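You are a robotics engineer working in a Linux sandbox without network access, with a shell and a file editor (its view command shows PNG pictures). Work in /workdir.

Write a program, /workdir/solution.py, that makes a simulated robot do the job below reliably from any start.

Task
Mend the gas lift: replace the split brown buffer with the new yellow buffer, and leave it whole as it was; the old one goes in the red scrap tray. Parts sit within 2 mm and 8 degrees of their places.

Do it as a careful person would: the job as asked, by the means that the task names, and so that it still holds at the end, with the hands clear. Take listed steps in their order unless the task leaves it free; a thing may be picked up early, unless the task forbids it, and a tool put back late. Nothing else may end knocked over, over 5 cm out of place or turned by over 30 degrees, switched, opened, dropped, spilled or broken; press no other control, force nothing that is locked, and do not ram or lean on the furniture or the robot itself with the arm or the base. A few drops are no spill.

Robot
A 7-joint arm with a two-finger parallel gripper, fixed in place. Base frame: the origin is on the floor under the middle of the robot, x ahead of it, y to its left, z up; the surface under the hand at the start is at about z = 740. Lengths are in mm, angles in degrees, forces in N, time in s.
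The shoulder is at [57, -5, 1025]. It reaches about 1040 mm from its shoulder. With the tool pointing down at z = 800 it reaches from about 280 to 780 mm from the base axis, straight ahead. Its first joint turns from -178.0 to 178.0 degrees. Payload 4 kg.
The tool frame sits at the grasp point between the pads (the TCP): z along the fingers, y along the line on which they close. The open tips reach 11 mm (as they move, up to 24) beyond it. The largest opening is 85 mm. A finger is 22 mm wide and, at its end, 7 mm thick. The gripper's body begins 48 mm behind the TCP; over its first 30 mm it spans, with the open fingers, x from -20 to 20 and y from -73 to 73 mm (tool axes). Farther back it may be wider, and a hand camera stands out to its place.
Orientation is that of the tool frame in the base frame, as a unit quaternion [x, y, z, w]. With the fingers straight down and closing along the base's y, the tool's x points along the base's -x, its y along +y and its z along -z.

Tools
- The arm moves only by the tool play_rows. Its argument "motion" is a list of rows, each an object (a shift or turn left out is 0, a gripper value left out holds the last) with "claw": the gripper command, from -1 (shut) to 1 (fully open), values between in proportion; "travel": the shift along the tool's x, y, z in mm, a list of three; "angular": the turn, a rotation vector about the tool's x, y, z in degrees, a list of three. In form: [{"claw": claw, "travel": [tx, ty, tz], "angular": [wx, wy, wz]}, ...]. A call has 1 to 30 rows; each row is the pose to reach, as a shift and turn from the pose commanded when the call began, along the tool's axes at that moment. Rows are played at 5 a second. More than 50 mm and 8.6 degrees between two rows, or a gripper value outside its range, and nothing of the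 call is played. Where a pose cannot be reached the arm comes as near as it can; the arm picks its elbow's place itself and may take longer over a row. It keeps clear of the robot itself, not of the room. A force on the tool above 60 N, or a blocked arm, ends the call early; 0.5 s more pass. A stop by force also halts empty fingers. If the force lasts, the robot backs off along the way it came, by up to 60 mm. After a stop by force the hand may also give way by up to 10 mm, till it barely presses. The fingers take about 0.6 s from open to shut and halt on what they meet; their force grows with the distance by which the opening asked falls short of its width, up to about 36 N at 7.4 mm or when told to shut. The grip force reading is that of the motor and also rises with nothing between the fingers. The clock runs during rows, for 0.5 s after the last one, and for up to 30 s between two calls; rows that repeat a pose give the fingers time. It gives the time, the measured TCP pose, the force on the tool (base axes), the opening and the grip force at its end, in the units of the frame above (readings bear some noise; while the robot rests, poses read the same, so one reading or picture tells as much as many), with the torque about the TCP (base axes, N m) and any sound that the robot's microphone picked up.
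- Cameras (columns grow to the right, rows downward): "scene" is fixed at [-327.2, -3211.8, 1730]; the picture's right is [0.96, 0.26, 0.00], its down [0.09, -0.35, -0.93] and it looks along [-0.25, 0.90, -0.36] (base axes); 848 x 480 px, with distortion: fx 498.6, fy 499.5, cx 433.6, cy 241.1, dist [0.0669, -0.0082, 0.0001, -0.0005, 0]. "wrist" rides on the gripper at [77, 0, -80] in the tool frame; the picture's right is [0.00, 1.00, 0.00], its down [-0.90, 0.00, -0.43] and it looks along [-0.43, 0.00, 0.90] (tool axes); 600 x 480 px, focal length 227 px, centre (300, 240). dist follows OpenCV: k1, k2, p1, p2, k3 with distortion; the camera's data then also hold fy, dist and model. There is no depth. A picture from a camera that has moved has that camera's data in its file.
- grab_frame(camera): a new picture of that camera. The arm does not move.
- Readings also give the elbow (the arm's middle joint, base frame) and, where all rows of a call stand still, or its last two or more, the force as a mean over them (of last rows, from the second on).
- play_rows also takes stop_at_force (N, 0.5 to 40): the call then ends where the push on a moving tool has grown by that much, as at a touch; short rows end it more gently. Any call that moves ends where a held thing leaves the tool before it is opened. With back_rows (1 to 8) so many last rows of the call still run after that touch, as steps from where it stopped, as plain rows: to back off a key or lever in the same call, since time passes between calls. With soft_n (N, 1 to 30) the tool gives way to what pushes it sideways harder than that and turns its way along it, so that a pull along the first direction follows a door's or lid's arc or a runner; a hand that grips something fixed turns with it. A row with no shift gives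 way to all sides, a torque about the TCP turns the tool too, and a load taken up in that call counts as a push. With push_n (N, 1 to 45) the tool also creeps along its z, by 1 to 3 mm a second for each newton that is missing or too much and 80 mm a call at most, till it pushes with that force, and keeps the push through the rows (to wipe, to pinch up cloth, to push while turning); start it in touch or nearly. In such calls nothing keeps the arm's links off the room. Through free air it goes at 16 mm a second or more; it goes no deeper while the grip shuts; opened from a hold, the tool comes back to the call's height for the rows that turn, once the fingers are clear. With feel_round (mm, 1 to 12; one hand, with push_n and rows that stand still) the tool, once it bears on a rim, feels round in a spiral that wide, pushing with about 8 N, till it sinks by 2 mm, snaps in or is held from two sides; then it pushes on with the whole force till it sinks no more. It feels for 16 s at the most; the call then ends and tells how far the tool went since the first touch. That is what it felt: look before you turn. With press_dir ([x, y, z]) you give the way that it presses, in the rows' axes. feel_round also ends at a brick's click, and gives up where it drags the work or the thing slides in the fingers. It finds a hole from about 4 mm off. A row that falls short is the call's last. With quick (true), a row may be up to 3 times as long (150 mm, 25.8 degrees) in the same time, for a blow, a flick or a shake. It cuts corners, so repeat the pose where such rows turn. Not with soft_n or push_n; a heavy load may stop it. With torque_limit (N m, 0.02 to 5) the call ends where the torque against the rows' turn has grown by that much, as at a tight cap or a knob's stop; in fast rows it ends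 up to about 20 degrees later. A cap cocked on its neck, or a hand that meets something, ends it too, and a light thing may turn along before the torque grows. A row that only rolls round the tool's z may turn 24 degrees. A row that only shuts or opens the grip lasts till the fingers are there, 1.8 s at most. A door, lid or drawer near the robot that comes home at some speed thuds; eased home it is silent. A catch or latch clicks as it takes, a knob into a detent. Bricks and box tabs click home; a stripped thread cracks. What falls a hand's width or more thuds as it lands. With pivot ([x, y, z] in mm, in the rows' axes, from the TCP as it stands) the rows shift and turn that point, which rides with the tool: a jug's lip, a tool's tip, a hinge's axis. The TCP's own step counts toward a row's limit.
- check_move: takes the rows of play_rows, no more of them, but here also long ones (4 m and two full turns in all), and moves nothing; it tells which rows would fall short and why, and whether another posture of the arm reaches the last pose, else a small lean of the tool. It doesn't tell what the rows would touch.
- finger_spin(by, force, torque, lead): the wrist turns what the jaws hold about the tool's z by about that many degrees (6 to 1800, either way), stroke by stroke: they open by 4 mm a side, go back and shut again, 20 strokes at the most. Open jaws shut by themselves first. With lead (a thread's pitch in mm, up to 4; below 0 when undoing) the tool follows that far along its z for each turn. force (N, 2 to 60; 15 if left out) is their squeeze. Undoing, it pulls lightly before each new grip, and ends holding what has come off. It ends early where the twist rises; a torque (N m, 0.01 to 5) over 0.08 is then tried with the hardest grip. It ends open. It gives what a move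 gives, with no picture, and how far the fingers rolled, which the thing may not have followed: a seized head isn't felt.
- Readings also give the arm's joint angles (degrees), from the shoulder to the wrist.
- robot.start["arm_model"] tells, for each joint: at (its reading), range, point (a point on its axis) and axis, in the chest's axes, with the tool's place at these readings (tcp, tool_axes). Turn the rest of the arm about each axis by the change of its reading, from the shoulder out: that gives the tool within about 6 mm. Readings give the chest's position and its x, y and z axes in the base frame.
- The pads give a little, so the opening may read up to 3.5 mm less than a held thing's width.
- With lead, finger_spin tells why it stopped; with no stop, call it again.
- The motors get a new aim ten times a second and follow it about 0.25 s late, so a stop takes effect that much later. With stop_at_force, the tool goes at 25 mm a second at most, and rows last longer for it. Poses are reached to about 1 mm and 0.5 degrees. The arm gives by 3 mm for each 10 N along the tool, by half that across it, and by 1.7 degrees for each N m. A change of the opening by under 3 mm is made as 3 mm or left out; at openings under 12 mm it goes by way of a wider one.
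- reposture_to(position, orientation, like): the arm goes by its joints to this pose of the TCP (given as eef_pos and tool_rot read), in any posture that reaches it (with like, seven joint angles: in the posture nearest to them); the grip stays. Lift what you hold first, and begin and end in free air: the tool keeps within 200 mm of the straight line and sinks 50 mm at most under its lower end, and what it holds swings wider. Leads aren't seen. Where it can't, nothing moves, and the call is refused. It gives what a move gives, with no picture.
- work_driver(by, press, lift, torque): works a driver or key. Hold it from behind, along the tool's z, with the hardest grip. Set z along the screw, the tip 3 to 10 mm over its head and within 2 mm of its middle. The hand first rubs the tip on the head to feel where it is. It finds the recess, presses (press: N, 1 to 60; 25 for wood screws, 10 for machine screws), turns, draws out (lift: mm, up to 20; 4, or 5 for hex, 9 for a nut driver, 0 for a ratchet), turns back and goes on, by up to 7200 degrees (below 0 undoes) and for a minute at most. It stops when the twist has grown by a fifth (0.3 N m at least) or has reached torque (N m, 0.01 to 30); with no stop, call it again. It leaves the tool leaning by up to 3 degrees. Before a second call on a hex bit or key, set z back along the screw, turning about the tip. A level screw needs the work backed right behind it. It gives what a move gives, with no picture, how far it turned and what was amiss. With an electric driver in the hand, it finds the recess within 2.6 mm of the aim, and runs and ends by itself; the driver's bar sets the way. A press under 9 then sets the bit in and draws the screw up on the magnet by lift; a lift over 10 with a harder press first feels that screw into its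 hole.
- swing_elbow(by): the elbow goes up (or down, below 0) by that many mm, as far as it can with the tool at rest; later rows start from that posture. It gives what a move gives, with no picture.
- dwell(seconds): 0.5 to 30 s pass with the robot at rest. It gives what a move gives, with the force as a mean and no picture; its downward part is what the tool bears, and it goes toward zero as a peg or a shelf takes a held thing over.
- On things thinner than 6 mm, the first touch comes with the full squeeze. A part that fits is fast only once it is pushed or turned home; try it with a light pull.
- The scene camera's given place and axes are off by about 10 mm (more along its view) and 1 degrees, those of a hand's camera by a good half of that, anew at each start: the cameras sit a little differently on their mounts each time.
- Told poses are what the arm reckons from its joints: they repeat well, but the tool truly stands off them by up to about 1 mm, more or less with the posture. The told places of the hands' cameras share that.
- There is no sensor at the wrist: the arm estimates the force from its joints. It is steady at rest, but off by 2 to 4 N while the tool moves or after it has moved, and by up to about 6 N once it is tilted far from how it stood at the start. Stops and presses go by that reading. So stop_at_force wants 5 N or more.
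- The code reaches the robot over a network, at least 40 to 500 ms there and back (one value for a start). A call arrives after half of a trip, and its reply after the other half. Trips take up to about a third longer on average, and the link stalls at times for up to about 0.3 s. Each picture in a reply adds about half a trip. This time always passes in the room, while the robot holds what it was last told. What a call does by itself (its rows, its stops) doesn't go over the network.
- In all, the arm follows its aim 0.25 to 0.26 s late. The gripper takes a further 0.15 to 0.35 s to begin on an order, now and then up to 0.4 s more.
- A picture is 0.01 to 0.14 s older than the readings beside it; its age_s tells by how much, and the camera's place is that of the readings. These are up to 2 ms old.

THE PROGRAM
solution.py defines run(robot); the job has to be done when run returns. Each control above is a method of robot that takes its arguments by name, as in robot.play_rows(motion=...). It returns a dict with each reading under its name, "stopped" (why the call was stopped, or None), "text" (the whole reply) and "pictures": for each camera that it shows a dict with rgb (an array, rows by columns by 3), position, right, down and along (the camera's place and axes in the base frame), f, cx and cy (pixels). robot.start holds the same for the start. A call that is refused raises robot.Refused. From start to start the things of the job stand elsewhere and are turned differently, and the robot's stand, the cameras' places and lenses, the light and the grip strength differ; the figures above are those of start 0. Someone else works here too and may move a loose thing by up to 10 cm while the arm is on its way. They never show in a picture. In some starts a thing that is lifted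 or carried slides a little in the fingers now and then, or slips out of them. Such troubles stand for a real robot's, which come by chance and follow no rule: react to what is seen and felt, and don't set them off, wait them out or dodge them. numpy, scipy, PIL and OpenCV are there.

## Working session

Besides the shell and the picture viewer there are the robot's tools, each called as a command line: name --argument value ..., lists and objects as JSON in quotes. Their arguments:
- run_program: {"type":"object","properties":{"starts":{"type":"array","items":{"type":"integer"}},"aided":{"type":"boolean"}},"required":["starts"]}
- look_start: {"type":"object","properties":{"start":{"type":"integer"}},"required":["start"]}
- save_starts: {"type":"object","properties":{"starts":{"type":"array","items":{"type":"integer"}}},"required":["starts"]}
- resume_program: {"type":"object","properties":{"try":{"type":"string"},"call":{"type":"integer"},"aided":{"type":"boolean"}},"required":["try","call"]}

Start 0 reads:
t: 0.0
eef_pos: [427.4, -307.7, 1112.4]
tool_rot: [0.001, 1.0, -0.001, 0.0]
wrist_force: [0.0, 0.0, 0.0]
ft_torque: [0.0, 0.0, 0.0]
gripper_width: 85.2
grip_force: 0.0
joint angles: [-30.4, 23.1, 16.1, 65.6, -6.2, 92.0, -135.0]
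elbow: [201.2, -88.9, 1411.0]
chest position: [-0.1, 0.0, 1024.8]
chest axes: [[1.0, -0.0002, 0.0], [0.0002, 1.0, 0.0], [0.0, 0.0, 1.0]]
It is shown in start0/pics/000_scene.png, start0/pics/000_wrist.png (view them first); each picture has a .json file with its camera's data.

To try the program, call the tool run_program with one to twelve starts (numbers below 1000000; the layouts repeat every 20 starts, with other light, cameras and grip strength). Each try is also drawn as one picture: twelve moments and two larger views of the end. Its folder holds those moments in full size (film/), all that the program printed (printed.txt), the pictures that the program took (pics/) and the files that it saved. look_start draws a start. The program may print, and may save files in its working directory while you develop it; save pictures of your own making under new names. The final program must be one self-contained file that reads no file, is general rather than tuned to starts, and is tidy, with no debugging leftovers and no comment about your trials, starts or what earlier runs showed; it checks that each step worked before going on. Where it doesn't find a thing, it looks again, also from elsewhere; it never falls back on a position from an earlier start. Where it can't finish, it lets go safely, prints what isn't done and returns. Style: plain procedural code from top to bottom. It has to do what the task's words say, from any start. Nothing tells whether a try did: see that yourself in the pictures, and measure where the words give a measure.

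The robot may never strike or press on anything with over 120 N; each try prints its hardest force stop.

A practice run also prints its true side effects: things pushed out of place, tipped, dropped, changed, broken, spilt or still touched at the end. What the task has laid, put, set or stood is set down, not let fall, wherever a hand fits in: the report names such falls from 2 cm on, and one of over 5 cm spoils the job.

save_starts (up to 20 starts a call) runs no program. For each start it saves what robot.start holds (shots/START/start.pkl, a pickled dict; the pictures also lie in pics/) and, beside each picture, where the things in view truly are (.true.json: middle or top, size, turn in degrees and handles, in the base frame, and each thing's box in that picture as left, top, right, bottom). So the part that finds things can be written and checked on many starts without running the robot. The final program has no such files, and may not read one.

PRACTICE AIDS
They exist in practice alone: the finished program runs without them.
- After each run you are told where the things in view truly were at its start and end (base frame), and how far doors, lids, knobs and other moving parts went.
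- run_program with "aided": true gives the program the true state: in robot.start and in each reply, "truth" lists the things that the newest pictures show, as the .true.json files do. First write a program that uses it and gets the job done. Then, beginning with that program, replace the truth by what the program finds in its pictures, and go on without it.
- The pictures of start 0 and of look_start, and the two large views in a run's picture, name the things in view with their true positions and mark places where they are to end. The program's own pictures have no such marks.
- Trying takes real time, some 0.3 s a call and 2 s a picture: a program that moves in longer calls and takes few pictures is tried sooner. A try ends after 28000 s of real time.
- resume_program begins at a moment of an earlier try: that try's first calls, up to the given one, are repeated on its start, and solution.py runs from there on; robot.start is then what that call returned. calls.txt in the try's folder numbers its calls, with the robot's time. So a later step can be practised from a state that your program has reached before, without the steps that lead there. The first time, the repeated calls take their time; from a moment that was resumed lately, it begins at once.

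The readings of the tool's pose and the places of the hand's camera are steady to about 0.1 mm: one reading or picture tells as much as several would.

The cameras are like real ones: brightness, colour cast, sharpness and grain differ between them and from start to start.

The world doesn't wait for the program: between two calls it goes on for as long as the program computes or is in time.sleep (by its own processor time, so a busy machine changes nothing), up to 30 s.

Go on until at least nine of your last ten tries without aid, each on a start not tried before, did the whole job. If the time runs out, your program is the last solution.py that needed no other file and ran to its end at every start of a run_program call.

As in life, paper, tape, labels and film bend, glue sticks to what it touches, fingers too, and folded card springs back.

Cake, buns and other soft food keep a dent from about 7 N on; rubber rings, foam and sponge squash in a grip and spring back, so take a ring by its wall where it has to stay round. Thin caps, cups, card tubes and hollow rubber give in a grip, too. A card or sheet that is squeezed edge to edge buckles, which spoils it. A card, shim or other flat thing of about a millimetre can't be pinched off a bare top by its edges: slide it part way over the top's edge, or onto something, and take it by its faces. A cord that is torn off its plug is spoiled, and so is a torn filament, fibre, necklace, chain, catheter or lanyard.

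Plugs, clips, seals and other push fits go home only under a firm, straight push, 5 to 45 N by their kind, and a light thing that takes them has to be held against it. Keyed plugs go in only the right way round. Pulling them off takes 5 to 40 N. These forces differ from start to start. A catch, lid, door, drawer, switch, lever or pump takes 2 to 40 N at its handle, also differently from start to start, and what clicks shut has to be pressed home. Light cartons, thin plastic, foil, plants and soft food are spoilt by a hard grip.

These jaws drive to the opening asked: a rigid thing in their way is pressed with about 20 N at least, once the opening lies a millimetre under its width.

```bash
cd /workdir; ls -laR . | head -50; cat start0/pics/*.json
```

```text
.:
total 16
drwxr-xr-x  4 agent agent 4096 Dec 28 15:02 .
drwxr-xr-x 22 root  root  4096 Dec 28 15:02 ..
drwxr-xr-x  2 agent agent 4096 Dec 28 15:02 pics
drwxr-xr-x  3 agent agent 4096 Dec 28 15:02 start0

./pics:
total 8
drwxr-xr-x 2 agent agent 4096 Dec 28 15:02 .
drwxr-xr-x 4 agent agent 4096 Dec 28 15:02 ..

./start0:
total 12
drwxr-xr-x 3 agent agent 4096 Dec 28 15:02 .
drwxr-xr-x 4 agent agent 4096 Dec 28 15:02 ..
drwxr-xr-x 2 agent agent 4096 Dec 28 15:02 pics

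./start0/pics:
total 888
drwxr-xr-x 2 agent agent   4096 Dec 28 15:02 .
drwxr-xr-x 3 agent agent   4096 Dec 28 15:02 ..
-rw-r--r-- 1 agent agent    277 Jan  1  1970 000_scene.json
-rw-r--r-- 1 agent agent 533390 Jan  1  1970 000_scene.png
-rw-r--r-- 1 agent agent    193 Jan  1  1970 000_wrist.json
-rw-r--r-- 1 agent agent 355073 Jan  1  1970 000_wrist.png
{"position": [-327.2, -3211.8, 1730.0], "right": [0.9647, 0.2633, 0.0], "down": [0.0942, -0.3452, -0.9338], "along": [-0.2459, 0.9008, -0.3578], "f": 498.6, "cx": 433.6, "cy": 241.1, "fy": 499.5, "dist": [0.0669, -0.0082, 0.0001, -0.0005, 0], "model": "radial", "age_s": 0.067}{"position": [350.5, -308.7, 1192.3], "right": [0.0022, 1.0, -0.0023], "down": [0.9019, -0.0011, 0.432], "along": [0.432, -0.003, -0.9019], "f": 227.0, "cx": 300.0, "cy": 240.0, "age_s": 0.051}
```

View /workdir/start0/pics/000_scene.png

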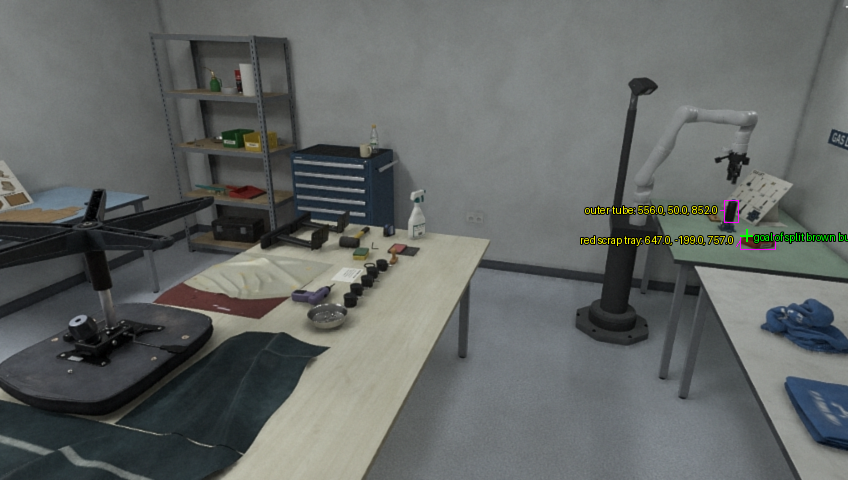

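View /workdir/start0/pics/000_wrist.png

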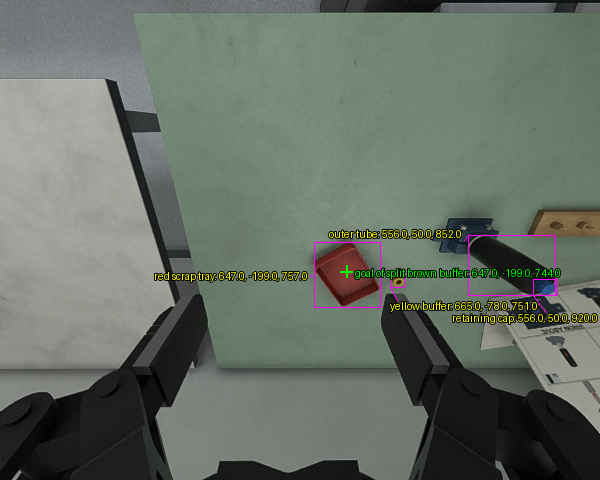

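save_starts --starts '[0,1,2,3,4,5,6,7,8,9,10,11,12,13,14,15,16,17,18,19]'

```text
shots/0: start.pkl, pics/000_scene.true.json, pics/000_wrist.true.json
shots/1: start.pkl, pics/000_scene.true.json, pics/000_wrist.true.json
shots/2: start.pkl, pics/000_scene.true.json, pics/000_wrist.true.json
shots/3: start.pkl, pics/000_scene.true.json, pics/000_wrist.true.json
shots/4: start.pkl, pics/000_scene.true.json, pics/000_wrist.true.json
shots/5: start.pkl, pics/000_scene.true.json, pics/000_wrist.true.json
shots/6: start.pkl, pics/000_scene.true.json, pics/000_wrist.true.json
shots/7: start.pkl, pics/000_scene.true.json, pics/000_wrist.true.json
shots/8: start.pkl, pics/000_scene.true.json, pics/000_wrist.true.json
shots/9: start.pkl, pics/000_scene.true.json, pics/000_wrist.true.json
shots/10: start.pkl, pics/000_scene.true.json, pics/000_wrist.true.json
shots/11: start.pkl, pics/000_scene.true.json, pics/000_wrist.true.json
shots/12: start.pkl, pics/000_scene.true.json, pics/000_wrist.true.json
shots/13: start.pkl, pics/000_scene.true.json, pics/000_wrist.true.json
shots/14: start.pkl, pics/000_scene.true.json, pics/000_wrist.true.json
shots/15: start.pkl, pics/000_scene.true.json, pics/000_wrist.true.json
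shots/16: start.pkl, pics/000_scene.true.json, pics/000_wrist.true.json
shots/17: start.pkl, pics/000_scene.true.json, pics/000_wrist.true.json
shots/18: start.pkl, pics/000_scene.true.json, pics/000_wrist.true.json
shots/19: start.pkl, pics/000_scene.true.json, pics/000_wrist.true.json
```

```bash
cd /workdir; ls -R shots/0; cat shots/0/pics/*.true.json; python3 -c "
import pickle
d=pickle.load(open('shots/0/start.pkl','rb'))
for k,v in d.items():
    if k!='pictures': print(k,':',v)
print({k:{kk:(vv if kk!='rgb' else vv.shape) for kk,vv in v.items()} for k,v in d['pictures'].items()})
"; nproc; free -g; python3 -c "import cv2,scipy,numpy;print(cv2.__version__,scipy.__version__,numpy.__version__)"; pip list 2>/dev/null
```

```text
shots/0:
pics
start.pkl

shots/0/pics:
000_scene.json
000_scene.png
000_scene.true.json
000_wrist.json
000_wrist.png
000_wrist.true.json
{"time_s": 0.0, "things": [{"name": "yellow buffer", "centre": [665.0, -78.0, 751.0], "size": [24.0, 24.0, 22.0], "yaw": 49.0, "tilt": 0, "foot_top_z": [740.0, 762.0]}, {"name": "outer tube", "centre": [556.0, 50.0, 852.0], "size": [50.0, 50.0, 120.0], "yaw": -90.0, "tilt": 0, "foot_top_z": [792.0, 912.0], "box": [724, 200, 738, 222]}, {"name": "retaining cap", "centre": [556.0, 50.0, 920.0], "size": [19.0, 19.0, 14.0], "yaw": -90.0, "tilt": 0, "foot_top_z": [913.0, 927.0]}, {"name": "scrap", "top": [647.0, -199.0, 744.0], "size": [124.0, 94.0], "yaw": 33.0}, {"name": "red scrap tray", "centre": [647.0, -199.0, 757.0], "size": [130.0, 100.0, 35.0], "yaw": 33.0, "tilt": 0, "foot_top_z": [740.0, 775.0], "box": [740, 235, 775, 249]}]}{"time_s": 0.0, "things": [{"name": "yellow buffer", "centre": [665.0, -78.0, 751.0], "size": [24.0, 24.0, 22.0], "yaw": 49.0, "tilt": 0, "foot_top_z": [740.0, 762.0], "box": [390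, 273, 404, 287]}, {"name": "outer tube", "centre": [556.0, 50.0, 852.0], "size": [50.0, 50.0, 120.0], "yaw": -90.0, "tilt": 0, "foot_top_z": [792.0, 912.0], "box": [468, 235, 555, 295]}, {"name": "retaining cap", "centre": [556.0, 50.0, 920.0], "size": [19.0, 19.0, 14.0], "yaw": -90.0, "tilt": 0, "foot_top_z": [913.0, 927.0], "box": [533, 279, 557, 295]}, {"name": "scrap", "top": [647.0, -199.0, 744.0], "size": [124.0, 94.0], "yaw": 33.0}, {"name": "red scrap tray", "centre": [647.0, -199.0, 757.0], "size": [130.0, 100.0, 35.0], "yaw": 33.0, "tilt": 0, "foot_top_z": [740.0, 775.0], "box": [314, 242, 380, 307]}]}stopped : None
text : t: 0.0
eef_pos: [427.4, -307.7, 1112.4]
tool_rot: [0.001, 1.0, -0.001, 0.0]
wrist_force: [0.0, 0.0, 0.0]
ft_torque: [0.0, 0.0, 0.0]
gripper_width: 85.2
grip_force: 0.0
joint angles: [-30.4, 23.1, 16.1, 65.6, -6.2, 92.0, -135.0]
elbow: [201.2, -88.9, 1411.0]
chest position: [-0.1, 0.0, 1024.8]
chest axes: [[1.0, -0.0002, 0.0], [0.0002, 1.0, 0.0], [0.0, 0.0, 1.0]]
t : 0.0
eef_pos : [427.4, -307.7, 1112.4]
tool_rot : [0.001, 1.0, -0.001, 0.0]
wrist_force : [0.0, 0.0, 0.0]
ft_torque : [0.0, 0.0, 0.0]
gripper_width : 85.2
grip_force : 0.0
joint angles : [-30.4, 23.1, 16.1, 65.6, -6.2, 92.0, -135.0]
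elbow : [201.2, -88.9, 1411.0]
chest position : [-0.1, 0.0, 1024.8]
chest axes : [[1.0, -0.0002, 0.0], [0.0002, 1.0, 0.0], [0.0, 0.0, 1.0]]
arm_model : {'at': [-30.43, 23.09, 16.13, 65.64, -6.21, 92.0, -135.0], 'range': [[-175.0, 175.0], [-126.0, 126.0], [-175.0, 175.0], [2.0, 145.0], [-175.0, 175.0], [-117.0, 117.0], [-175.0, 175.0]], 'point': [[60.0, 0.0, -128.4], [57.3, -4.6, 0.0], [125.2, -51.9, 193.5], [200.9, -89.3, 386.4], [352.4, -232.4, 393.2], [427.2, -307.2, 397.0], [427.4, -307.4, 229.6]], 'axis': [[0.0, 0.0, 1.0], [0.5065, 0.8622, 0.0], [-0.3382, 0.1987, -0.9199], [0.7069, 0.6988, -0.109], [-0.7054, 0.7079, -0.0362], [0.7084, 0.7058, -0.0008], [-0.0004, 0.0016, 1.0]], 'slides': [False, False, False, False, False, False, False], 'tcp': [427.5, -307.6, 87.5], 'tool_axes': [[-1.0, 0.0017, -0.0004], [0.0017, 1.0, -0.0016], [0.0004, -0.0016, -1.0]]}
{'scene': {'position': array([ -327.2, -3211.8,  1730. ]), 'right': array([0.9647, 0.2633, 0.    ]), 'down': array([ 0.0942, -0.3452, -0.9338]), 'along': array([-0.2459,  0.9008, -0.3578]), 'f': 498.6, 'cx': 433.6, 'cy': 241.1, 'fy': 499.5, 'dist': array([ 0.0669, -0.0082,  0.0001, -0.0005,  0.    ]), 'model': 'radial', 'age_s': 0.067, 'rgb': (480, 848, 3)}, 'wrist': {'position': array([ 350.5, -308.7, 1192.3]), 'right': array([ 0.0022,  1.    , -0.0023]), 'down': array([ 0.9019, -0.0011,  0.432 ]), 'along': array([ 0.432 , -0.003 , -0.9019]), 'f': 227.0, 'cx': 300.0, 'cy': 240.0, 'age_s': 0.051, 'rgb': (480, 600, 3)}}
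2
               total        used        free      shared  buff/cache   available
Mem:               3           0           3           0           0           3
Swap:              0           0           0
4.12.0 1.16.1 2.3.5
```

```bash
cd /workdir; python3 -c "
import pickle,json,numpy as np
from PIL import Image
ims=[]
for s in range(20):
    d=pickle.load(open(f'shots/{s}/start.pkl','rb'))
    print(s,d['eef_pos'],d['tool_rot'],d['pictures']['scene']['position'])
    seen={}
    for c in ('scene','wrist'):
        t=json.load(open(f'shots/{s}/pics/000_{c}.true.json'))
        print('   ',c,t if s<0 else '')
        for o in (t if isinstance(t,list) else t.get('things',t)):
            print('       ',o)
    ims.append(d['pictures']['wrist']['rgb'])
for k in range(0,20,6):
    sub=ims[k:k+6]
    while len(sub)<6: sub.append(np.zeros_like(ims[0]))
    Image.fromarray(np.vstack([np.hstack(sub[:3]),np.hstack(sub[3:])])).save(f'pics/w{k}.png')
" | cut -c1-260 | head -120
```

```text
0 [427.4, -307.7, 1112.4] [0.001, 1.0, -0.001, 0.0] [ -327.2 -3211.8  1730. ]
    scene 
        {'name': 'yellow buffer', 'centre': [665.0, -78.0, 751.0], 'size': [24.0, 24.0, 22.0], 'yaw': 49.0, 'tilt': 0, 'foot_top_z': [740.0, 762.0]}
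        {'name': 'outer tube', 'centre': [556.0, 50.0, 852.0], 'size': [50.0, 50.0, 120.0], 'yaw': -90.0, 'tilt': 0, 'foot_top_z': [792.0, 912.0], 'box': [724, 200, 738, 222]}
        {'name': 'retaining cap', 'centre': [556.0, 50.0, 920.0], 'size': [19.0, 19.0, 14.0], 'yaw': -90.0, 'tilt': 0, 'foot_top_z': [913.0, 927.0]}
        {'name': 'scrap', 'top': [647.0, -199.0, 744.0], 'size': [124.0, 94.0], 'yaw': 33.0}
        {'name': 'red scrap tray', 'centre': [647.0, -199.0, 757.0], 'size': [130.0, 100.0, 35.0], 'yaw': 33.0, 'tilt': 0, 'foot_top_z': [740.0, 775.0], 'box': [740, 235, 775, 249]}
    wrist 
        {'name': 'yellow buffer', 'centre': [665.0, -78.0, 751.0], 'size': [24.0, 24.0, 22.0], 'yaw': 49.0, 'tilt': 0, 'foot_top_z': [740.0, 762.0], 'box': [390, 273, 404, 287]}
        {'name': 'outer tube', 'centre': [556.0, 50.0, 852.0], 'size': [50.0, 50.0, 120.0], 'yaw': -90.0, 'tilt': 0, 'foot_top_z': [792.0, 912.0], 'box': [468, 235, 555, 295]}
        {'name': 'retaining cap', 'centre': [556.0, 50.0, 920.0], 'size': [19.0, 19.0, 14.0], 'yaw': -90.0, 'tilt': 0, 'foot_top_z': [913.0, 927.0], 'box': [533, 279, 557, 295]}
        {'name': 'scrap', 'top': [647.0, -199.0, 744.0], 'size': [124.0, 94.0], 'yaw': 33.0}
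        {'name': 'red scrap tray', 'centre': [647.0, -199.0, 757.0], 'size': [130.0, 100.0, 35.0], 'yaw': 33.0, 'tilt': 0, 'foot_top_z': [740.0, 775.0], 'box': [314, 242, 380, 307]}
1 [313.9, -206.8, 1196.8] [0.001, 1.0, 0.0, 0.0] [-2197.9 -2104.4  1317. ]
    scene 
        {'name': 'yellow buffer', 'centre': [604.0, 15.0, 751.0], 'size': [24.0, 24.0, 22.0], 'yaw': 170.0, 'tilt': 0, 'foot_top_z': [740.0, 762.0]}
        {'name': 'outer tube', 'centre': [556.0, 150.0, 852.0], 'size': [50.0, 50.0, 120.0], 'yaw': -90.0, 'tilt': 0, 'foot_top_z': [792.0, 912.0], 'box': [396, 100, 403, 117]}
        {'name': 'retaining cap', 'centre': [556.0, 150.0, 920.0], 'size': [19.0, 19.0, 14.0], 'yaw': -90.0, 'tilt': 0, 'foot_top_z': [913.0, 927.0]}
        {'name': 'scrap', 'top': [595.0, -125.0, 744.0], 'size': [124.0, 94.0], 'yaw': -60.0}
    wrist 
        {'name': 'yellow buffer', 'centre': [604.0, 15.0, 751.0], 'size': [24.0, 24.0, 22.0], 'yaw': 170.0, 'tilt': 0, 'foot_top_z': [740.0, 762.0], 'box': [373, 271, 384, 282]}
        {'name': 'outer tube', 'centre': [556.0, 150.0, 852.0], 'size': [50.0, 50.0, 120.0], 'yaw': -90.0, 'tilt': 0, 'foot_top_z': [792.0, 912.0], 'box': [429, 262, 482, 310]}
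        {'name': 'retaining cap', 'centre': [556.0, 150.0, 920.0], 'size': [19.0, 19.0, 14.0], 'yaw': -90.0, 'tilt': 0, 'foot_top_z': [913.0, 927.0], 'box': [467, 300, 481, 311]}
        {'name': 'scrap', 'top': [595.0, -125.0, 744.0], 'size': [124.0, 94.0], 'yaw': -60.0}
2 [372.6, -56.8, 1193.7] [0.0, 1.0, -0.002, 0.001] [-1915.2 -2682.   1953. ]
    scene 
        {'name': 'yellow buffer', 'centre': [546.0, -99.0, 751.0], 'size': [24.0, 24.0, 22.0], 'yaw': 130.0, 'tilt': 0, 'foot_top_z': [740.0, 762.0]}
        {'name': 'outer tube', 'centre': [606.0, 50.0, 852.0], 'size': [50.0, 50.0, 120.0], 'yaw': -90.0, 'tilt': 0, 'foot_top_z': [792.0, 912.0], 'box': [491, 94, 498, 109]}
        {'name': 'retaining cap', 'centre': [606.0, 50.0, 920.0], 'size': [19.0, 19.0, 14.0], 'yaw': -90.0, 'tilt': 0, 'foot_top_z': [913.0, 927.0]}
        {'name': 'scrap', 'top': [697.0, -83.0, 744.0], 'size': [124.0, 94.0], 'yaw': -78.0}
    wrist 
        {'name': 'yellow buffer', 'centre': [546.0, -99.0, 751.0], 'size': [24.0, 24.0, 22.0], 'yaw': 130.0, 'tilt': 0, 'foot_top_z': [740.0, 762.0], 'box': [280, 234, 289, 246]}
        {'name': 'outer tube', 'centre': [606.0, 50.0, 852.0], 'size': [50.0, 50.0, 120.0], 'yaw': -90.0, 'tilt': 0, 'foot_top_z': [792.0, 912.0], 'box': [333, 260, 363, 307]}
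        {'name': 'retaining cap', 'centre': [606.0, 50.0, 920.0], 'size': [19.0, 19.0, 14.0], 'yaw': -90.0, 'tilt': 0, 'foot_top_z': [913.0, 927.0], 'box': [347, 296, 358, 308]}
        {'name': 'scrap', 'top': [697.0, -83.0, 744.0], 'size': [124.0, 94.0], 'yaw': -78.0}
3 [371.7, -58.8, 1203.1] [0.0, 1.0, 0.001, 0.0] [-1535.5 -2554.4  1469.5]
    scene 
        {'name': 'outer tube', 'centre': [606.0, 150.0, 852.0], 'size': [50.0, 50.0, 120.0], 'yaw': -90.0, 'tilt': 0, 'foot_top_z': [792.0, 912.0], 'box': [617, 97, 628, 117]}
        {'name': 'scrap', 'top': [726.0, 6.0, 744.0], 'size': [124.0, 94.0], 'yaw': -80.0}
    wrist 
        {'name': 'outer tube', 'centre': [606.0, 150.0, 852.0], 'size': [50.0, 50.0, 120.0], 'yaw': -90.0, 'tilt': 0, 'foot_top_z': [792.0, 912.0], 'box': [373, 257, 409, 285]}
        {'name': 'scrap', 'top': [726.0, 6.0, 744.0], 'size': [124.0, 94.0], 'yaw': -80.0}
4 [351.8, -133.4, 1188.8] [0.0, 1.0, 0.0, 0.0] [-1750.2 -2399.8  1628.5]
    scene 
        {'name': 'yellow buffer', 'centre': [683.0, -45.0, 751.0], 'size': [24.0, 24.0, 22.0], 'yaw': -165.0, 'tilt': 0, 'foot_top_z': [740.0, 762.0]}
        {'name': 'outer tube', 'centre': [706.0, 50.0, 852.0], 'size': [50.0, 50.0, 120.0], 'yaw': -90.0, 'tilt': 0, 'foot_top_z': [792.0, 912.0], 'box': [466, 92, 471, 106]}
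        {'name': 'retaining cap', 'centre': [706.0, 50.0, 920.0], 'size': [19.0, 19.0, 14.0], 'yaw': -90.0, 'tilt': 0, 'foot_top_z': [913.0, 927.0]}
        {'name': 'scrap', 'top': [917.0, -81.0, 744.0], 'size': [124.0, 94.0], 'yaw': -75.0}
    wrist 
        {'name': 'yellow buffer', 'centre': [683.0, -45.0, 751.0], 'size': [24.0, 24.0, 22.0], 'yaw': -165.0, 'tilt': 0, 'foot_top_z': [740.0, 762.0], 'box': [330, 283, 340, 294]}
        {'name': 'outer tube', 'centre': [706.0, 50.0, 852.0], 'size': [50.0, 50.0, 120.0], 'yaw': -90.0, 'tilt': 0, 'foot_top_z': [792.0, 912.0], 'box': [362, 298, 396, 348]}
        {'name': 'retaining cap', 'centre': [706.0, 50.0, 920.0], 'size': [19.0, 19.0, 14.0], 'yaw': -90.0, 'tilt': 0, 'foot_top_z': [913.0, 927.0], 'box': [382, 339, 392, 350]}
        {'name': 'scrap', 'top': [917.0, -81.0, 744.0], 'size': [124.0, 94.0], 'yaw': -75.0}
5 [358.5, 112.9, 1149.5] [0.001, 1.0, -0.002, 0.0] [-2196.4 -1951.4  1566.7]
    scene 
        {'name': 'yellow buffer', 'centre': [546.0, 140.0, 751.0], 'size': [24.0, 24.0, 22.0], 'yaw': -22.0, 'tilt': 0, 'foot_top_z': [740.0, 762.0]}
        {'name': 'outer tube', 'centre': [656.0, 100.0, 852.0], 'size': [50.0, 50.0, 120.0], 'yaw': -90.0, 'tilt': 0, 'foot_top_z': [792.0, 912.0], 'box': [350, 97, 357, 112]}
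        {'name': 'retaining cap', 'centre': [656.0, 100.0, 920.0], 'size': [19.0, 19.0, 14.0], 'yaw': -90.0, 'tilt': 0, 'foot_top_z': [913.0, 927.0]}
        {'name': 'scrap', 'top': [707.0, -37.0, 744.0], 'size': [124.0, 94.0], 'yaw': 10.0}
    wrist 
        {'name': 'yellow buffer', 'centre': [546.0, 140.0, 751.0], 'size': [24.0, 24.0, 22.0], 'yaw': -22.0, 'tilt': 0, 'foot_top_z': [740.0, 762.0], 'box': [305, 245, 315, 258]}
        {'name': 'outer tube', 'centre': [656.0, 100.0, 852.0], 'size': [50.0, 50.0, 120.0], 'yaw': -90.0, 'tilt': 0, 'foot_top_z': [792.0, 912.0], 'box': [280, 291, 304, 345]}
        {'name': 'retaining cap', 'centre': [656.0, 100.0, 920.0], 'size': [19.0, 19.0, 14.0], 'yaw': -90.0, 'tilt': 0, 'foot_top_z': [913.0, 927.0], 'box': [286, 336, 296, 349]}
        {'name': 'scrap', 'top': [707.0, -37.0, 744.0], 'size': [124.0, 94.0], 'yaw': 10.0}
6 [376.6, 19.2, 1142.2] [0.0, 1.0, 0.0, 0.002] [ -916.3 -2762.9  1580.1]
    scene 
        {'name': 'yellow buffer', 'centre': [664.0, 7.0, 751.0], 'size': [24.0, 24.0, 22.0], 'yaw': 73.0, 'tilt': 0, 'foot_top_z': [740.0, 762.0]}
        {'name': 'outer tube', 'centre': [656.0, 150.0, 852.0], 'size': [50.0, 50.0, 120.0], 'yaw': -90.0, 'tilt': 0, 'foot_top_z': [792.0, 912.0], 'box': [734, 145, 749, 167]}
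        {'name': 'retaining cap', 'centre': [656.0, 150.0, 920.0], 'size': [19.0, 19.0, 14.0], 'yaw': -90.0, 'tilt': 0, 'foot_top_z': [913.0, 927.0]}
        {'name': 'scrap', 'top': [611.0, -151.0, 744.0], 'size': [124.0, 94.0], 'yaw': 15.0}
    wrist 
        {'name': 'yellow buffer', 'centre': [664.0, 7.0, 751.0], 'size': [24.0, 24.0, 22.0], 'yaw': 73.0, 'tilt': 0, 'foot_top_z': [740.0, 762.0], 'box': [290, 281, 299, 294]}
        {'name': 'outer tube', 'centre': [656.0, 150.0, 852.0], 'size': [50.0, 50.0, 120.0], 'yaw': -90.0, 'tilt': 0, 'foot_top_z': [792.0, 912.0], 'box': [344, 287, 380, 345]}
        {'name': 'retaining cap', 'centre': [656.0, 150.0, 920.0], 'size': [19.0, 19.0, 14.0], 'yaw': -90.0, 'tilt': 0, 'foot_top_z': [913.0, 927.0], 'box': [363, 334, 375, 347]}
        {'name': 'scrap', 'top': [611.0, -151.0, 744.0], 'size': [124.0, 94.0], 'yaw': 15.0}
7 [450.0, 99.2, 1082.9] [0.0, 1.0, 0.0, 0.0] [-1066.4 -2703.1  1720. ]
    scene 
        {'name': 'yellow buffer', 'centre': [405.0, 73.0, 751.0], 'size': [24.0, 24.0, 22.0], 'yaw': -37.0, 'tilt': 0, 'foot_top_z': [740.0, 762.0], 'box': [695, 144, 701, 149]}
        {'name': 'outer tube', 'centre': [556.0, 150.0, 852.0], 'size': [50.0, 50.0, 120.0], 'yaw': -90.0, 'tilt': 0, 'foot_top_z': [792.0, 912.0], 'box': [716, 114, 733, 137]}
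        {'name': 'retaining cap', 'centre': [556.0, 150.0, 920.0], 'size': [19.0, 19.0, 14.0], 'yaw': -90.0, 'tilt': 0, 'foot_top_z': [913.0, 927.0]}
        {'name': 'scrap', 'top': [604.0, -99.0, 744.0], 'size': [124.0, 94.0], 'yaw': -160.0}
        {'name': 'red scrap tray', 'centre': [604.0, -99.0, 757.0], 'size': [130.0, 100.0, 35.0], 'yaw': -160.0, 'tilt': 0, 'foot_top_z': [740.0, 775.0], 'box': [733, 149, 768, 163]}
        {'name': 'parking board', 'centre': [526.0, 370.0, 759.0], 'size': [170.0, 56.0, 38.0], 'yaw': -90.0, 'tilt': 0, 'foot_top_z': [740.0, 778.0], 'box': [687, 124, 708, 137]}
    wrist 
        {'name': 'yellow buffer', 'centre': [405.0, 73.0, 751.0], 'size': [24.0, 24.0, 22.0], 'yaw': -37.0, 'tilt': 0, 'foot_top_z': [740.0, 762.0], 'box': [276, 149, 291, 166]}
        {'name': 'outer tube', 'centre': [556.0, 150.0, 852.0], 'size': [50.0, 50.0, 120.0], 'yaw': -90.0, 'tilt': 0, 'foot_top_z': [792.0, 912.0], 'box': [313, 236, 354, 301]}
        {'name': 'retaining cap', 'centre': [556.0, 150.0, 920.0], 'size': [19.0, 19.0, 14.0], 'yaw': -90.0, 'tilt': 0, 'foot_top_z': [913.0, 927.0], 'box': [330, 284, 346, 302]}
        {'name': 'scrap', 'top': [604.0, -99.0, 744.0], 'size': [124.0, 94.0], 'yaw': -160.0}
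        {'name': 'red scrap tray', 'centre': [604.0, -99.0, 757.0], 'size': [130.0, 100.0, 35.0], 'yaw': -160.0, 'tilt': 0, 'foot_top_z': [740.0, 775.0], 'box': [160, 224, 238, 296]}
        {'name': 'parking board', 'centre': [526.0, 370.0, 759.0], 'size': [170.0, 56.0, 38.0], 'yaw': -90.0, 'tilt': 0, 'foot_top_z': [740.0, 778.0], 'box': [391, 209, 489, 239]}
8 [278.6, 253.2, 1112.7] [0.0, 1.0, 0.0, 0.0] [ -733.6 -2846.   1652.1]
    scene 
        {'name': 'outer tube', 'centre': [556.0, 100.0, 852.0], 'size': [50.0, 50.0, 120.0], 'yaw': -90.0, 'tilt': 0, 'foot_top_z': [792.0, 912.0], 'box': [721, 178, 736, 199]}
        {'name': 'retaining cap', 'centre': [556.0, 100.0, 920.0], 'size': [19.0, 19.0, 14.0], 'yaw': -90.0, 'tilt': 0, 'foot_top_z': [913.0, 927.0]}
        {'name': 'scrap', 'top': [469.0, -98.0, 744.0], 'size': [124.0, 94.0], 'yaw': 112.0}
        {'name': 'parking board', 'centre': [526.0, 320.0, 759.0], 'size': [170.0, 56.0, 38.0], 'yaw': -90.0, 'tilt': 0, 'foot_top_z': [740.0, 778.0], 'box': [697, 188, 716, 199]}
    wrist 
        {'name': 'outer tube', 'centre': [556.0, 100.0, 852.0], 'size': [50.0, 50.0, 120.0], 'yaw': -90.0, 'tilt': 0, 'foot_top_z': [792.0, 912.0], 'box': [210, 296, 243, 360]}
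        {'name': 'retaining cap', 'centre': [556.0, 100.0, 920.0], 'size': [19.0, 19.0, 14.0], 'yaw': -90.0, 'tilt': 0, 'foot_top_z': [913.0, 927.0], 'box': [206, 349, 219, 364]}
        {'name': 'scrap', 'top': [469.0, -98.0, 744.0], 'size': [124.0, 94.0], 'yaw': 112.0}
        {'name': 'parking board', 'centre': [526.0, 320.0, 759.0], 'size': [170.0, 56.0, 38.0], 'yaw': -90.0, 'tilt': 0, 'foot_top_z': [740.0, 778.0], 'box': [293, 271, 368, 294]}
9 [342.9, 154.5, 1170.9] [0.0, 1.0, 0.0, 0.0] [-1632.2 -2415.3  1760.6]
    scene 
        {'name': 'yellow buffer', 'centre': [700.0, 29.0, 751.0], 'size': [24.0, 24.0, 22.0], 'yaw': -25.0, 'tilt': 0, 'foot_top_z': [740.0, 762.0]}
        {'name': 'outer tube', 'centre': [606.0, 150.0, 852.0], 'size': [50.0, 50.0, 120.0], 'yaw': -90.0, 'tilt': 0, 'foot_top_z': [792.0, 912.0], 'box': [529, 90, 536, 104]}
        {'name': 'retaining cap', 'centre': [606.0, 150.0, 920.0], 'size': [19.0, 19.0, 14.0], 'yaw': -90.0, 'tilt': 0, 'foot_top_z': [913.0, 927.0]}
        {'name': 'scrap', 'top': [454.0, 40.0, 744.0], 'size': [124.0, 94.0], 'yaw': -33.0}
    wrist 
        {'name': 'yellow buffer', 'centre': [700.0, 29.0, 751.0], 'size': [24.0, 24.0, 22.0], 'yaw': -25.0, 'tilt': 0, 'foot_top_z': [740.0, 762.0], 'box': [249, 296, 259, 308]}
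        {'name': 'outer tube', 'centre': [606.0, 150.0, 852.0], 'size': [50.0, 50.0, 120.0], 'yaw': -90.0, 'tilt': 0, 'foot_top_z': [792.0, 912.0], 'box': [285, 275, 309, 328]}
        {'name': 'retaining cap', 'centre': [606.0, 150.0, 920.0], 'size': [19.0, 19.0, 14.0], 'yaw': -90.0, 'tilt': 0, 'foot_top_z': [913.0, 927.0], 'box': [292, 318, 302, 331]}
        {'name': 'scrap', 'top': [454.0, 40.0, 744.0], 'size': [124.0, 94.0], 'yaw': -33.0}
10 [459.3, -103.6, 1083.0] [0.001, 1.0, 0.0, 0.0] [-1861.9 -2446.1  1456.8]
    scene 
        {'name': 'yellow buffer', 'centre': [646.0, -157.0, 751.0], 'size': [24.0, 24.0, 22.0], 'yaw': -10.0, 'tilt': 0, 'foot_top_z': [740.0, 762.0]}
        {'name': 'outer tube', 'centre': [606.0, 50.0, 852.0], 'size': [50.0, 50.0, 120.0], 'yaw': -90.0, 'tilt': 0, 'foot_top_z': [792.0, 912.0], 'box': [487, 84, 493, 100]}
        {'name': 'scrap', 'top': [763.0, -102.0, 744.0], 'size': [124.0, 94.0], 'yaw': -113.0}
    wrist 
        {'name': 'yellow buffer', 'centre': [646.0, -157.0, 751.0], 'size': [24.0, 24.0, 22.0], 'yaw': -10.0, 'tilt': 0, 'foot_top_z': [740.0, 762.0], 'box': [268, 264, 280, 278]}
        {'name': 'outer tube', 'centre': [606.0, 50.0, 852.0], 'size': [50.0, 50.0, 120.0], 'yaw': -90.0, 'tilt': 0, 'foot_top_z': [792.0, 912.0], 'box': [367, 254, 422, 314]}Exception ignored on flushing sys.stdout:
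BrokenPipeError: [Errno 32] Broken pipe
```

```bash
cd /workdir; python3 -c "
import pickle,json,numpy as np
from PIL import Image
ims=[]
for s in range(20):
    d=pickle.load(open(f'shots/{s}/start.pkl','rb'))
    seen={}
    for c in ('scene','wrist'):
        t=json.load(open(f'shots/{s}/pics/000_{c}.true.json'))
        for o in t['things']:
            seen[o['name']]=(o.get('centre',o.get('top')),o['size'],o['yaw'])
    print(s,d['eef_pos'],d['chest position'],d['joint angles'])
    for k,v in seen.items(): print('     ',k,v)
    ims.append(d['pictures']['wrist']['rgb'])
for k in range(0,20,6):
    sub=ims[k:k+6]
    while len(sub)<6: sub.append(np.zeros_like(ims[0]))
    Image.fromarray(np.vstack([np.hstack(sub[:3]),np.hstack(sub[3:])])).save(f'pics/w{k}.png')
" > /tmp/o.txt; grep -v -e 'retaining' -e 'red scrap' /tmp/o.txt | sed 's/\.0//g'
```

```text
0 [427.4, -307.7, 1112.4] [-0.1, 0, 1024.8] [-30.4, 23.1, 16.1, 65.6, -6.2, 92, -135]
      yellow buffer ([665, -78, 751], [24, 24, 22], 49)
      outer tube ([556, 50, 852], [50, 50, 120], -90)
      scrap ([647, -199, 744], [124, 94], 33)
1 [313.9, -206.8, 1196.8] [-0, -0.1, 1024.7] [-10.7, 2.1, 30.6, 77, -1.1, 101.2, -139]
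      yellow buffer ([604, 15, 751], [24, 24, 22], 170)
      outer tube ([556, 150, 852], [50, 50, 120], -90)
      scrap ([595, -125, 744], [124, 94], -60)
2 [372.6, -56.8, 1193.7] [-0.1, -0, 1024.7] [-125.8, -24.4, -73.8, 76.9, -24.7, 108.4, -134.9]
      yellow buffer ([546, -99, 751], [24, 24, 22], 130)
      outer tube ([606, 50, 852], [50, 50, 120], -90)
      scrap ([697, -83, 744], [124, 94], -78)
3 [371.7, -58.8, 1203.1] [0, -0.1, 1024.7] [3.5, 1, 14.9, 76.7, -0.3, 102.4, -168.6]
      outer tube ([606, 150, 852], [50, 50, 120], -90)
      scrap ([726, 6, 744], [124, 94], -80)
4 [351.8, -133.4, 1188.8] [-0, -0.1, 1024.8] [-0.8, 0.9, 24.8, 79.5, -0.4, 99.7, -154.5]
      yellow buffer ([683, -45, 751], [24, 24, 22], -165)
      outer tube ([706, 50, 852], [50, 50, 120], -90)
      scrap ([917, -81, 744], [124, 94], -75)
5 [358.5, 112.9, 1149.5] [-0.1, -0, 1024.8] [14.3, 1, -6.5, 86.6, 0.3, 92.5, 159.1]
      yellow buffer ([546, 140, 751], [24, 24, 22], -22)
      outer tube ([656, 100, 852], [50, 50, 120], -90)
      scrap ([707, -37, 744], [124, 94], 10)
6 [376.6, 19.2, 1142.2] [-0, -0.1, 1024.8] [110.4, -28.2, 69.9, 90.1, 26.8, 99.1, 141.7]
      yellow buffer ([664, 7, 751], [24, 24, 22], 73)
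      outer tube ([656, 150, 852], [50, 50, 120], -90)
      scrap ([611, -151, 744], [124, 94], 15)
7 [450, 99.2, 1082.9] [0.1, 0, 1024.9] [-29.4, 23.9, -65.6, 83.9, 21.7, 86, 144.2]
      yellow buffer ([405, 73, 751], [24, 24, 22], -37)
      outer tube ([556, 150, 852], [50, 50, 120], -90)
      scrap ([604, -99, 744], [124, 94], -160)
      parking board ([526, 370, 759], [170, 56, 38], -90)
8 [278.6, 253.2, 1112.7] [-0.2, -0.2, 1024.7] [48.9, 2.8, 0, 91.4, 0, 85.8, 131]
      outer tube ([556, 100, 852], [50, 50, 120], -90)
      scrap ([469, -98, 744], [124, 94], 112)
      parking board ([526, 320, 759], [170, 56, 38], -90)
9 [342.9, 154.5, 1170.9] [-0.2, 0.1, 1024.7] [16.2, 1.8, -12.7, 81.8, 0.4, 96.5, 151.1]
      yellow buffer ([700, 29, 751], [24, 24, 22], -25)
      outer tube ([606, 150, 852], [50, 50, 120], -90)
      scrap ([454, 40, 744], [124, 94], -33)
10 [459.3, -103.6, 1083] [0.2, -0, 1025] [4.7, 14.2, 25.8, 84.3, -6.2, 82.9, -159]
      yellow buffer ([646, -157, 751], [24, 24, 22], -10)
      outer tube ([606, 50, 852], [50, 50, 120], -90)
      scrap ([763, -102, 744], [124, 94], -113)
11 [354, -128, 1207.9] [0.1, -0, 1024.8] [4.9, 1.4, 30, 75.5, -0.7, 103.3, -155]
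      yellow buffer ([647, -72, 751], [24, 24, 22], 121)
      outer tube ([556, 150, 852], [50, 50, 120], -90)
      scrap ([429, -10, 744], [124, 94], -124)
12 [361, -106.7, 1208.6] [-0, 0.1, 1024.8] [-1.2, 1.4, 19.4, 75.3, -0.5, 103.4, -159.5]
      yellow buffer ([436, -110, 751], [24, 24, 22], -142)
      outer tube ([556, 0, 852], [50, 50, 120], -90)
      scrap ([605, -158, 744], [124, 94], 106)
13 [367.7, -77.8, 1197.5] [-0, 0.1, 1024.7] [2.3, 0.8, 17.1, 77.9, -0.2, 101.3, -165.2]
      yellow buffer ([434, -72, 751], [24, 24, 22], 158)
      outer tube ([556, 0, 852], [50, 50, 120], -90)
      scrap ([655, -147, 744], [124, 94], -101)
14 [344.3, -151.7, 1194.5] [0.2, -0.2, 1025] [-2.5, 1.2, 26.9, 78.2, -0.6, 100.7, -150.7]
      yellow buffer ([505, -30, 751], [24, 24, 22], 83)
      outer tube ([606, 150, 852], [50, 50, 120], -90)
      scrap ([732, -73, 744], [124, 94], -120)
15 [432, -158.1, 1148.2] [0.2, -0.1, 1024.8] [-1.2, 12.8, 29.6, 74.4, -6.3, 94.4, -150.3]
      outer tube ([656, 100, 852], [50, 50, 120], -90)
      scrap ([789, -37, 744], [124, 94], 141)
16 [356.9, 118.7, 1210.4] [0.1, -0.1, 1024.7] [19.9, 2, -1.8, 74.3, 0.2, 103.7, 158.3]
      yellow buffer ([682, 17, 751], [24, 24, 22], 65)
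      outer tube ([556, 150, 852], [50, 50, 120], -90)
      scrap ([539, -132, 744], [124, 94], -62)
17 [368.5, 77.8, 1159.4] [0, 0, 1024.7] [118.5, -23.5, 72.9, 86.7, 22.7, 99.7, 137.1]
      yellow buffer ([697, -70, 751], [24, 24, 22], 121)
      outer tube ([606, 100, 852], [50, 50, 120], -90)
      scrap ([571, -84, 744], [124, 94], 66)
18 [454.6, 70, 1112.8] [0, 0.2, 1024.9] [-33.7, 23.2, -66.9, 79.2, 21.2, 91.1, 149]
      yellow buffer ([560, -109, 751], [24, 24, 22], 54)
      outer tube ([656, 100, 852], [50, 50, 120], -90)
      scrap ([701, -93, 744], [124, 94], 59)
19 [374.8, 37.3, 1155.1] [-0.1, 0, 1024.8] [110.9, -23.9, 72.4, 87.7, 23, 99.1, 143.7]
      yellow buffer ([571, -123, 751], [24, 24, 22], 177)
      outer tube ([556, 150, 852], [50, 50, 120], -90)
      scrap ([726, 1, 744], [124, 94], -130)
```

View /workdir/pics/w0.png

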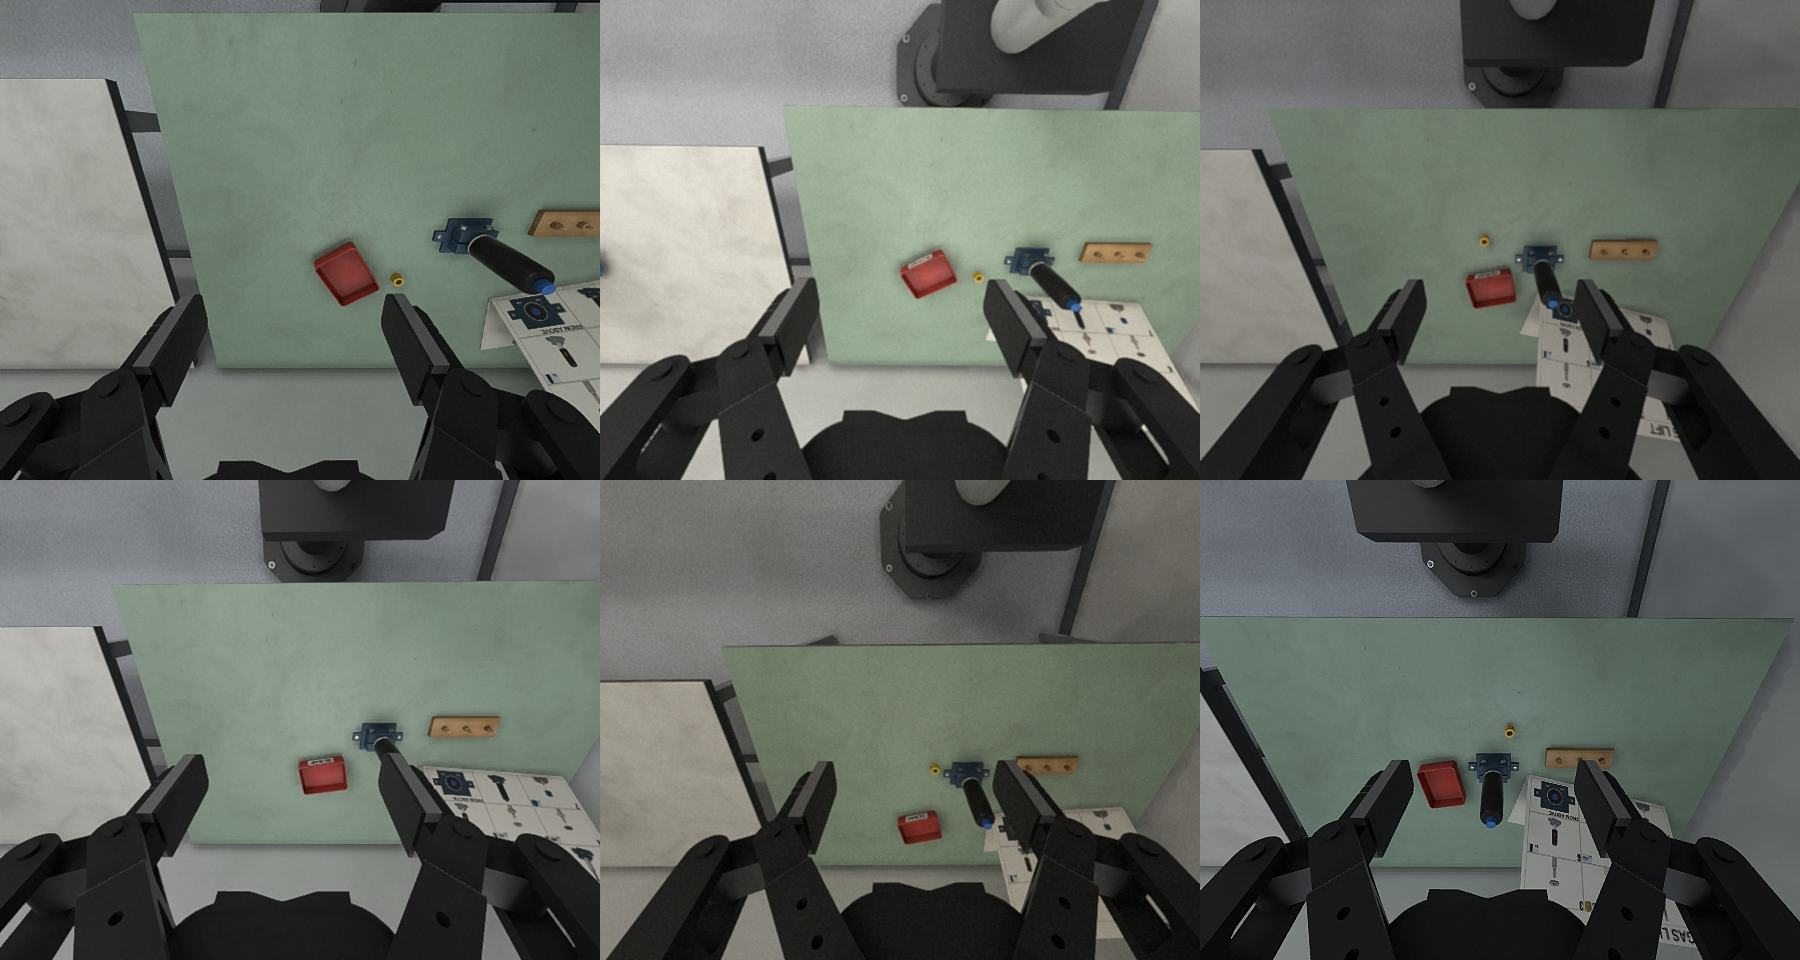

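```bash
cd /workdir; python3 -c "
import pickle,json,numpy as np
from scipy.spatial.transform import Rotation as R
np.set_printoptions(precision=3,suppress=True)
for s in range(20):
    d=pickle.load(open(f'shots/{s}/start.pkl','rb'))
    w=d['pictures']['wrist']; M=R.from_quat(d['tool_rot']).as_matrix()
    print(s,M.T@(w['position']-d['eef_pos']),M.T@w['along'],M.T@w['right'],w['f'],w['cx'],w['cy'],w.get('dist'),w['rgb'].shape, d['arm_model']['point'][0])
"
```

```text
0 [ 76.898  -1.314 -79.898] [-0.432 -0.     0.902] [-0.  1.  0.] 227.0 300.0 240.0 None (480, 600, 3) [60.0, 0.0, -128.4]
1 [ 75.999  -0.652 -79.5  ] [-0.432  0.     0.902] [-0.  1. -0.] 227.0 300.0 240.0 None (480, 600, 3) [60.0, 0.0, -128.4]
2 [ 77.941   0.282 -79.558] [-0.43   0.     0.903] [ 0.  1. -0.] 227.0 300.0 240.0 None (480, 600, 3) [60.0, 0.0, -128.4]
3 [ 79.9    -0.943 -78.602] [-0.429 -0.001  0.903] [0.    1.    0.001] 227.0 300.0 240.0 None (480, 600, 3) [60.0, 0.0, -128.4]
4 [ 77.8  -0.4 -79.5] [-0.43   0.002  0.903] [ 0.001  1.    -0.002] 227.0 300.0 240.0 None (480, 600, 3) [60.0, 0.0, -128.4]
5 [ 76.001   0.128 -79.901] [-0.43  -0.001  0.903] [-0.001  1.     0.001] 227.0 300.0 240.0 None (480, 600, 3) [60.0, 0.0, -128.4]
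6 [ 76.081   0.1   -80.005] [-0.429  0.     0.903] [0.001 1.    0.   ] 227.0 300.0 240.0 None (480, 600, 3) [60.0, 0.0, -128.4]
7 [ 76.1   0.7 -79.8] [-0.43  -0.001  0.903] [-0.002  1.     0.   ] 227.0 300.0 240.0 None (480, 600, 3) [60.0, 0.0, -128.4]
8 [ 77.   -1.4 -79.6] [-0.431 -0.001  0.902] [-0.003  1.     0.   ] 227.0 300.0 240.0 None (480, 600, 3) [60.0, 0.0, -128.4]
9 [ 77.1   1.6 -79.9] [-0.429  0.     0.903] [-0.002  1.    -0.001] 227.0 300.0 240.0 None (480, 600, 3) [60.0, 0.0, -128.4]
10 [ 77.8    -0.056 -79.9  ] [-0.431  0.     0.902] [0.001 1.    0.   ] 227.0 300.0 240.0 None (480, 600, 3) [60.0, 0.0, -128.4]
11 [ 77.359  -1.1   -79.645] [-0.433 -0.001  0.902] [0.    1.    0.001] 227.0 300.0 240.0 None (480, 600, 3) [60.0, 0.0, -128.4]
12 [ 76.2   1.1 -79.6] [-0.431 -0.001  0.902] [0.    1.    0.001] 227.0 300.0 240.0 None (480, 600, 3) [60.0, 0.0, -128.4]
13 [ 77.2  -1.1 -80. ] [-0.431 -0.     0.902] [-0.001  1.    -0.   ] 227.0 300.0 240.0 None (480, 600, 3) [60.0, 0.0, -128.4]
14 [ 76.8   1.3 -79.8] [-0.43   0.     0.903] [0. 1. 0.] 227.0 300.0 240.0 None (480, 600, 3) [60.0, 0.0, -128.4]
15 [ 78.202   0.844 -79.9  ] [-0.432 -0.     0.902] [0.001 1.    0.001] 227.0 300.0 240.0 None (480, 600, 3) [60.0, 0.0, -128.4]
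16 [ 76.297   1.393 -79.603] [-0.43   0.001  0.903] [-0.     1.    -0.001] 227.0 300.0 240.0 None (480, 600, 3) [60.0, 0.0, -128.4]
17 [ 76.     -0.54  -79.801] [-0.43  -0.     0.903] [-0.002  1.    -0.   ] 227.0 300.0 240.0 None (480, 600, 3) [60.0, 0.0, -128.4]
18 [ 76.998  -1.054 -80.   ] [-0.431  0.     0.903] [0.001 1.    0.   ] 227.0 300.0 240.0 None (480, 600, 3) [60.0, 0.0, -128.4]
19 [ 77.398  -1.195 -79.702] [-0.43  -0.001  0.903] [-0.001  1.     0.001] 227.0 300.0 240.0 None (480, 600, 3) [60.0, 0.0, -128.4]
```

look_start --start 7

```text
t: 0.0
eef_pos: [450.0, 99.2, 1082.9]
tool_rot: [0.0, 1.0, 0.0, 0.0]
wrist_force: [0.0, 0.0, 0.0]
ft_torque: [0.0, 0.0, 0.0]
gripper_width: 85.3
grip_force: 0.0
joint angles: [-29.4, 23.9, -65.6, 83.9, 21.7, 86.0, 144.2]
elbow: [198.8, -89.0, 1412.0]
chest position: [0.1, 0.0, 1024.9]
chest axes: [[1.0, -0.0002, 0.0], [0.0002, 1.0, 0.0], [0.0, 0.0, 1.0]]
pictures: runs/002_start7/pics/000_scene.png, runs/002_start7/pics/000_wrist.png
```

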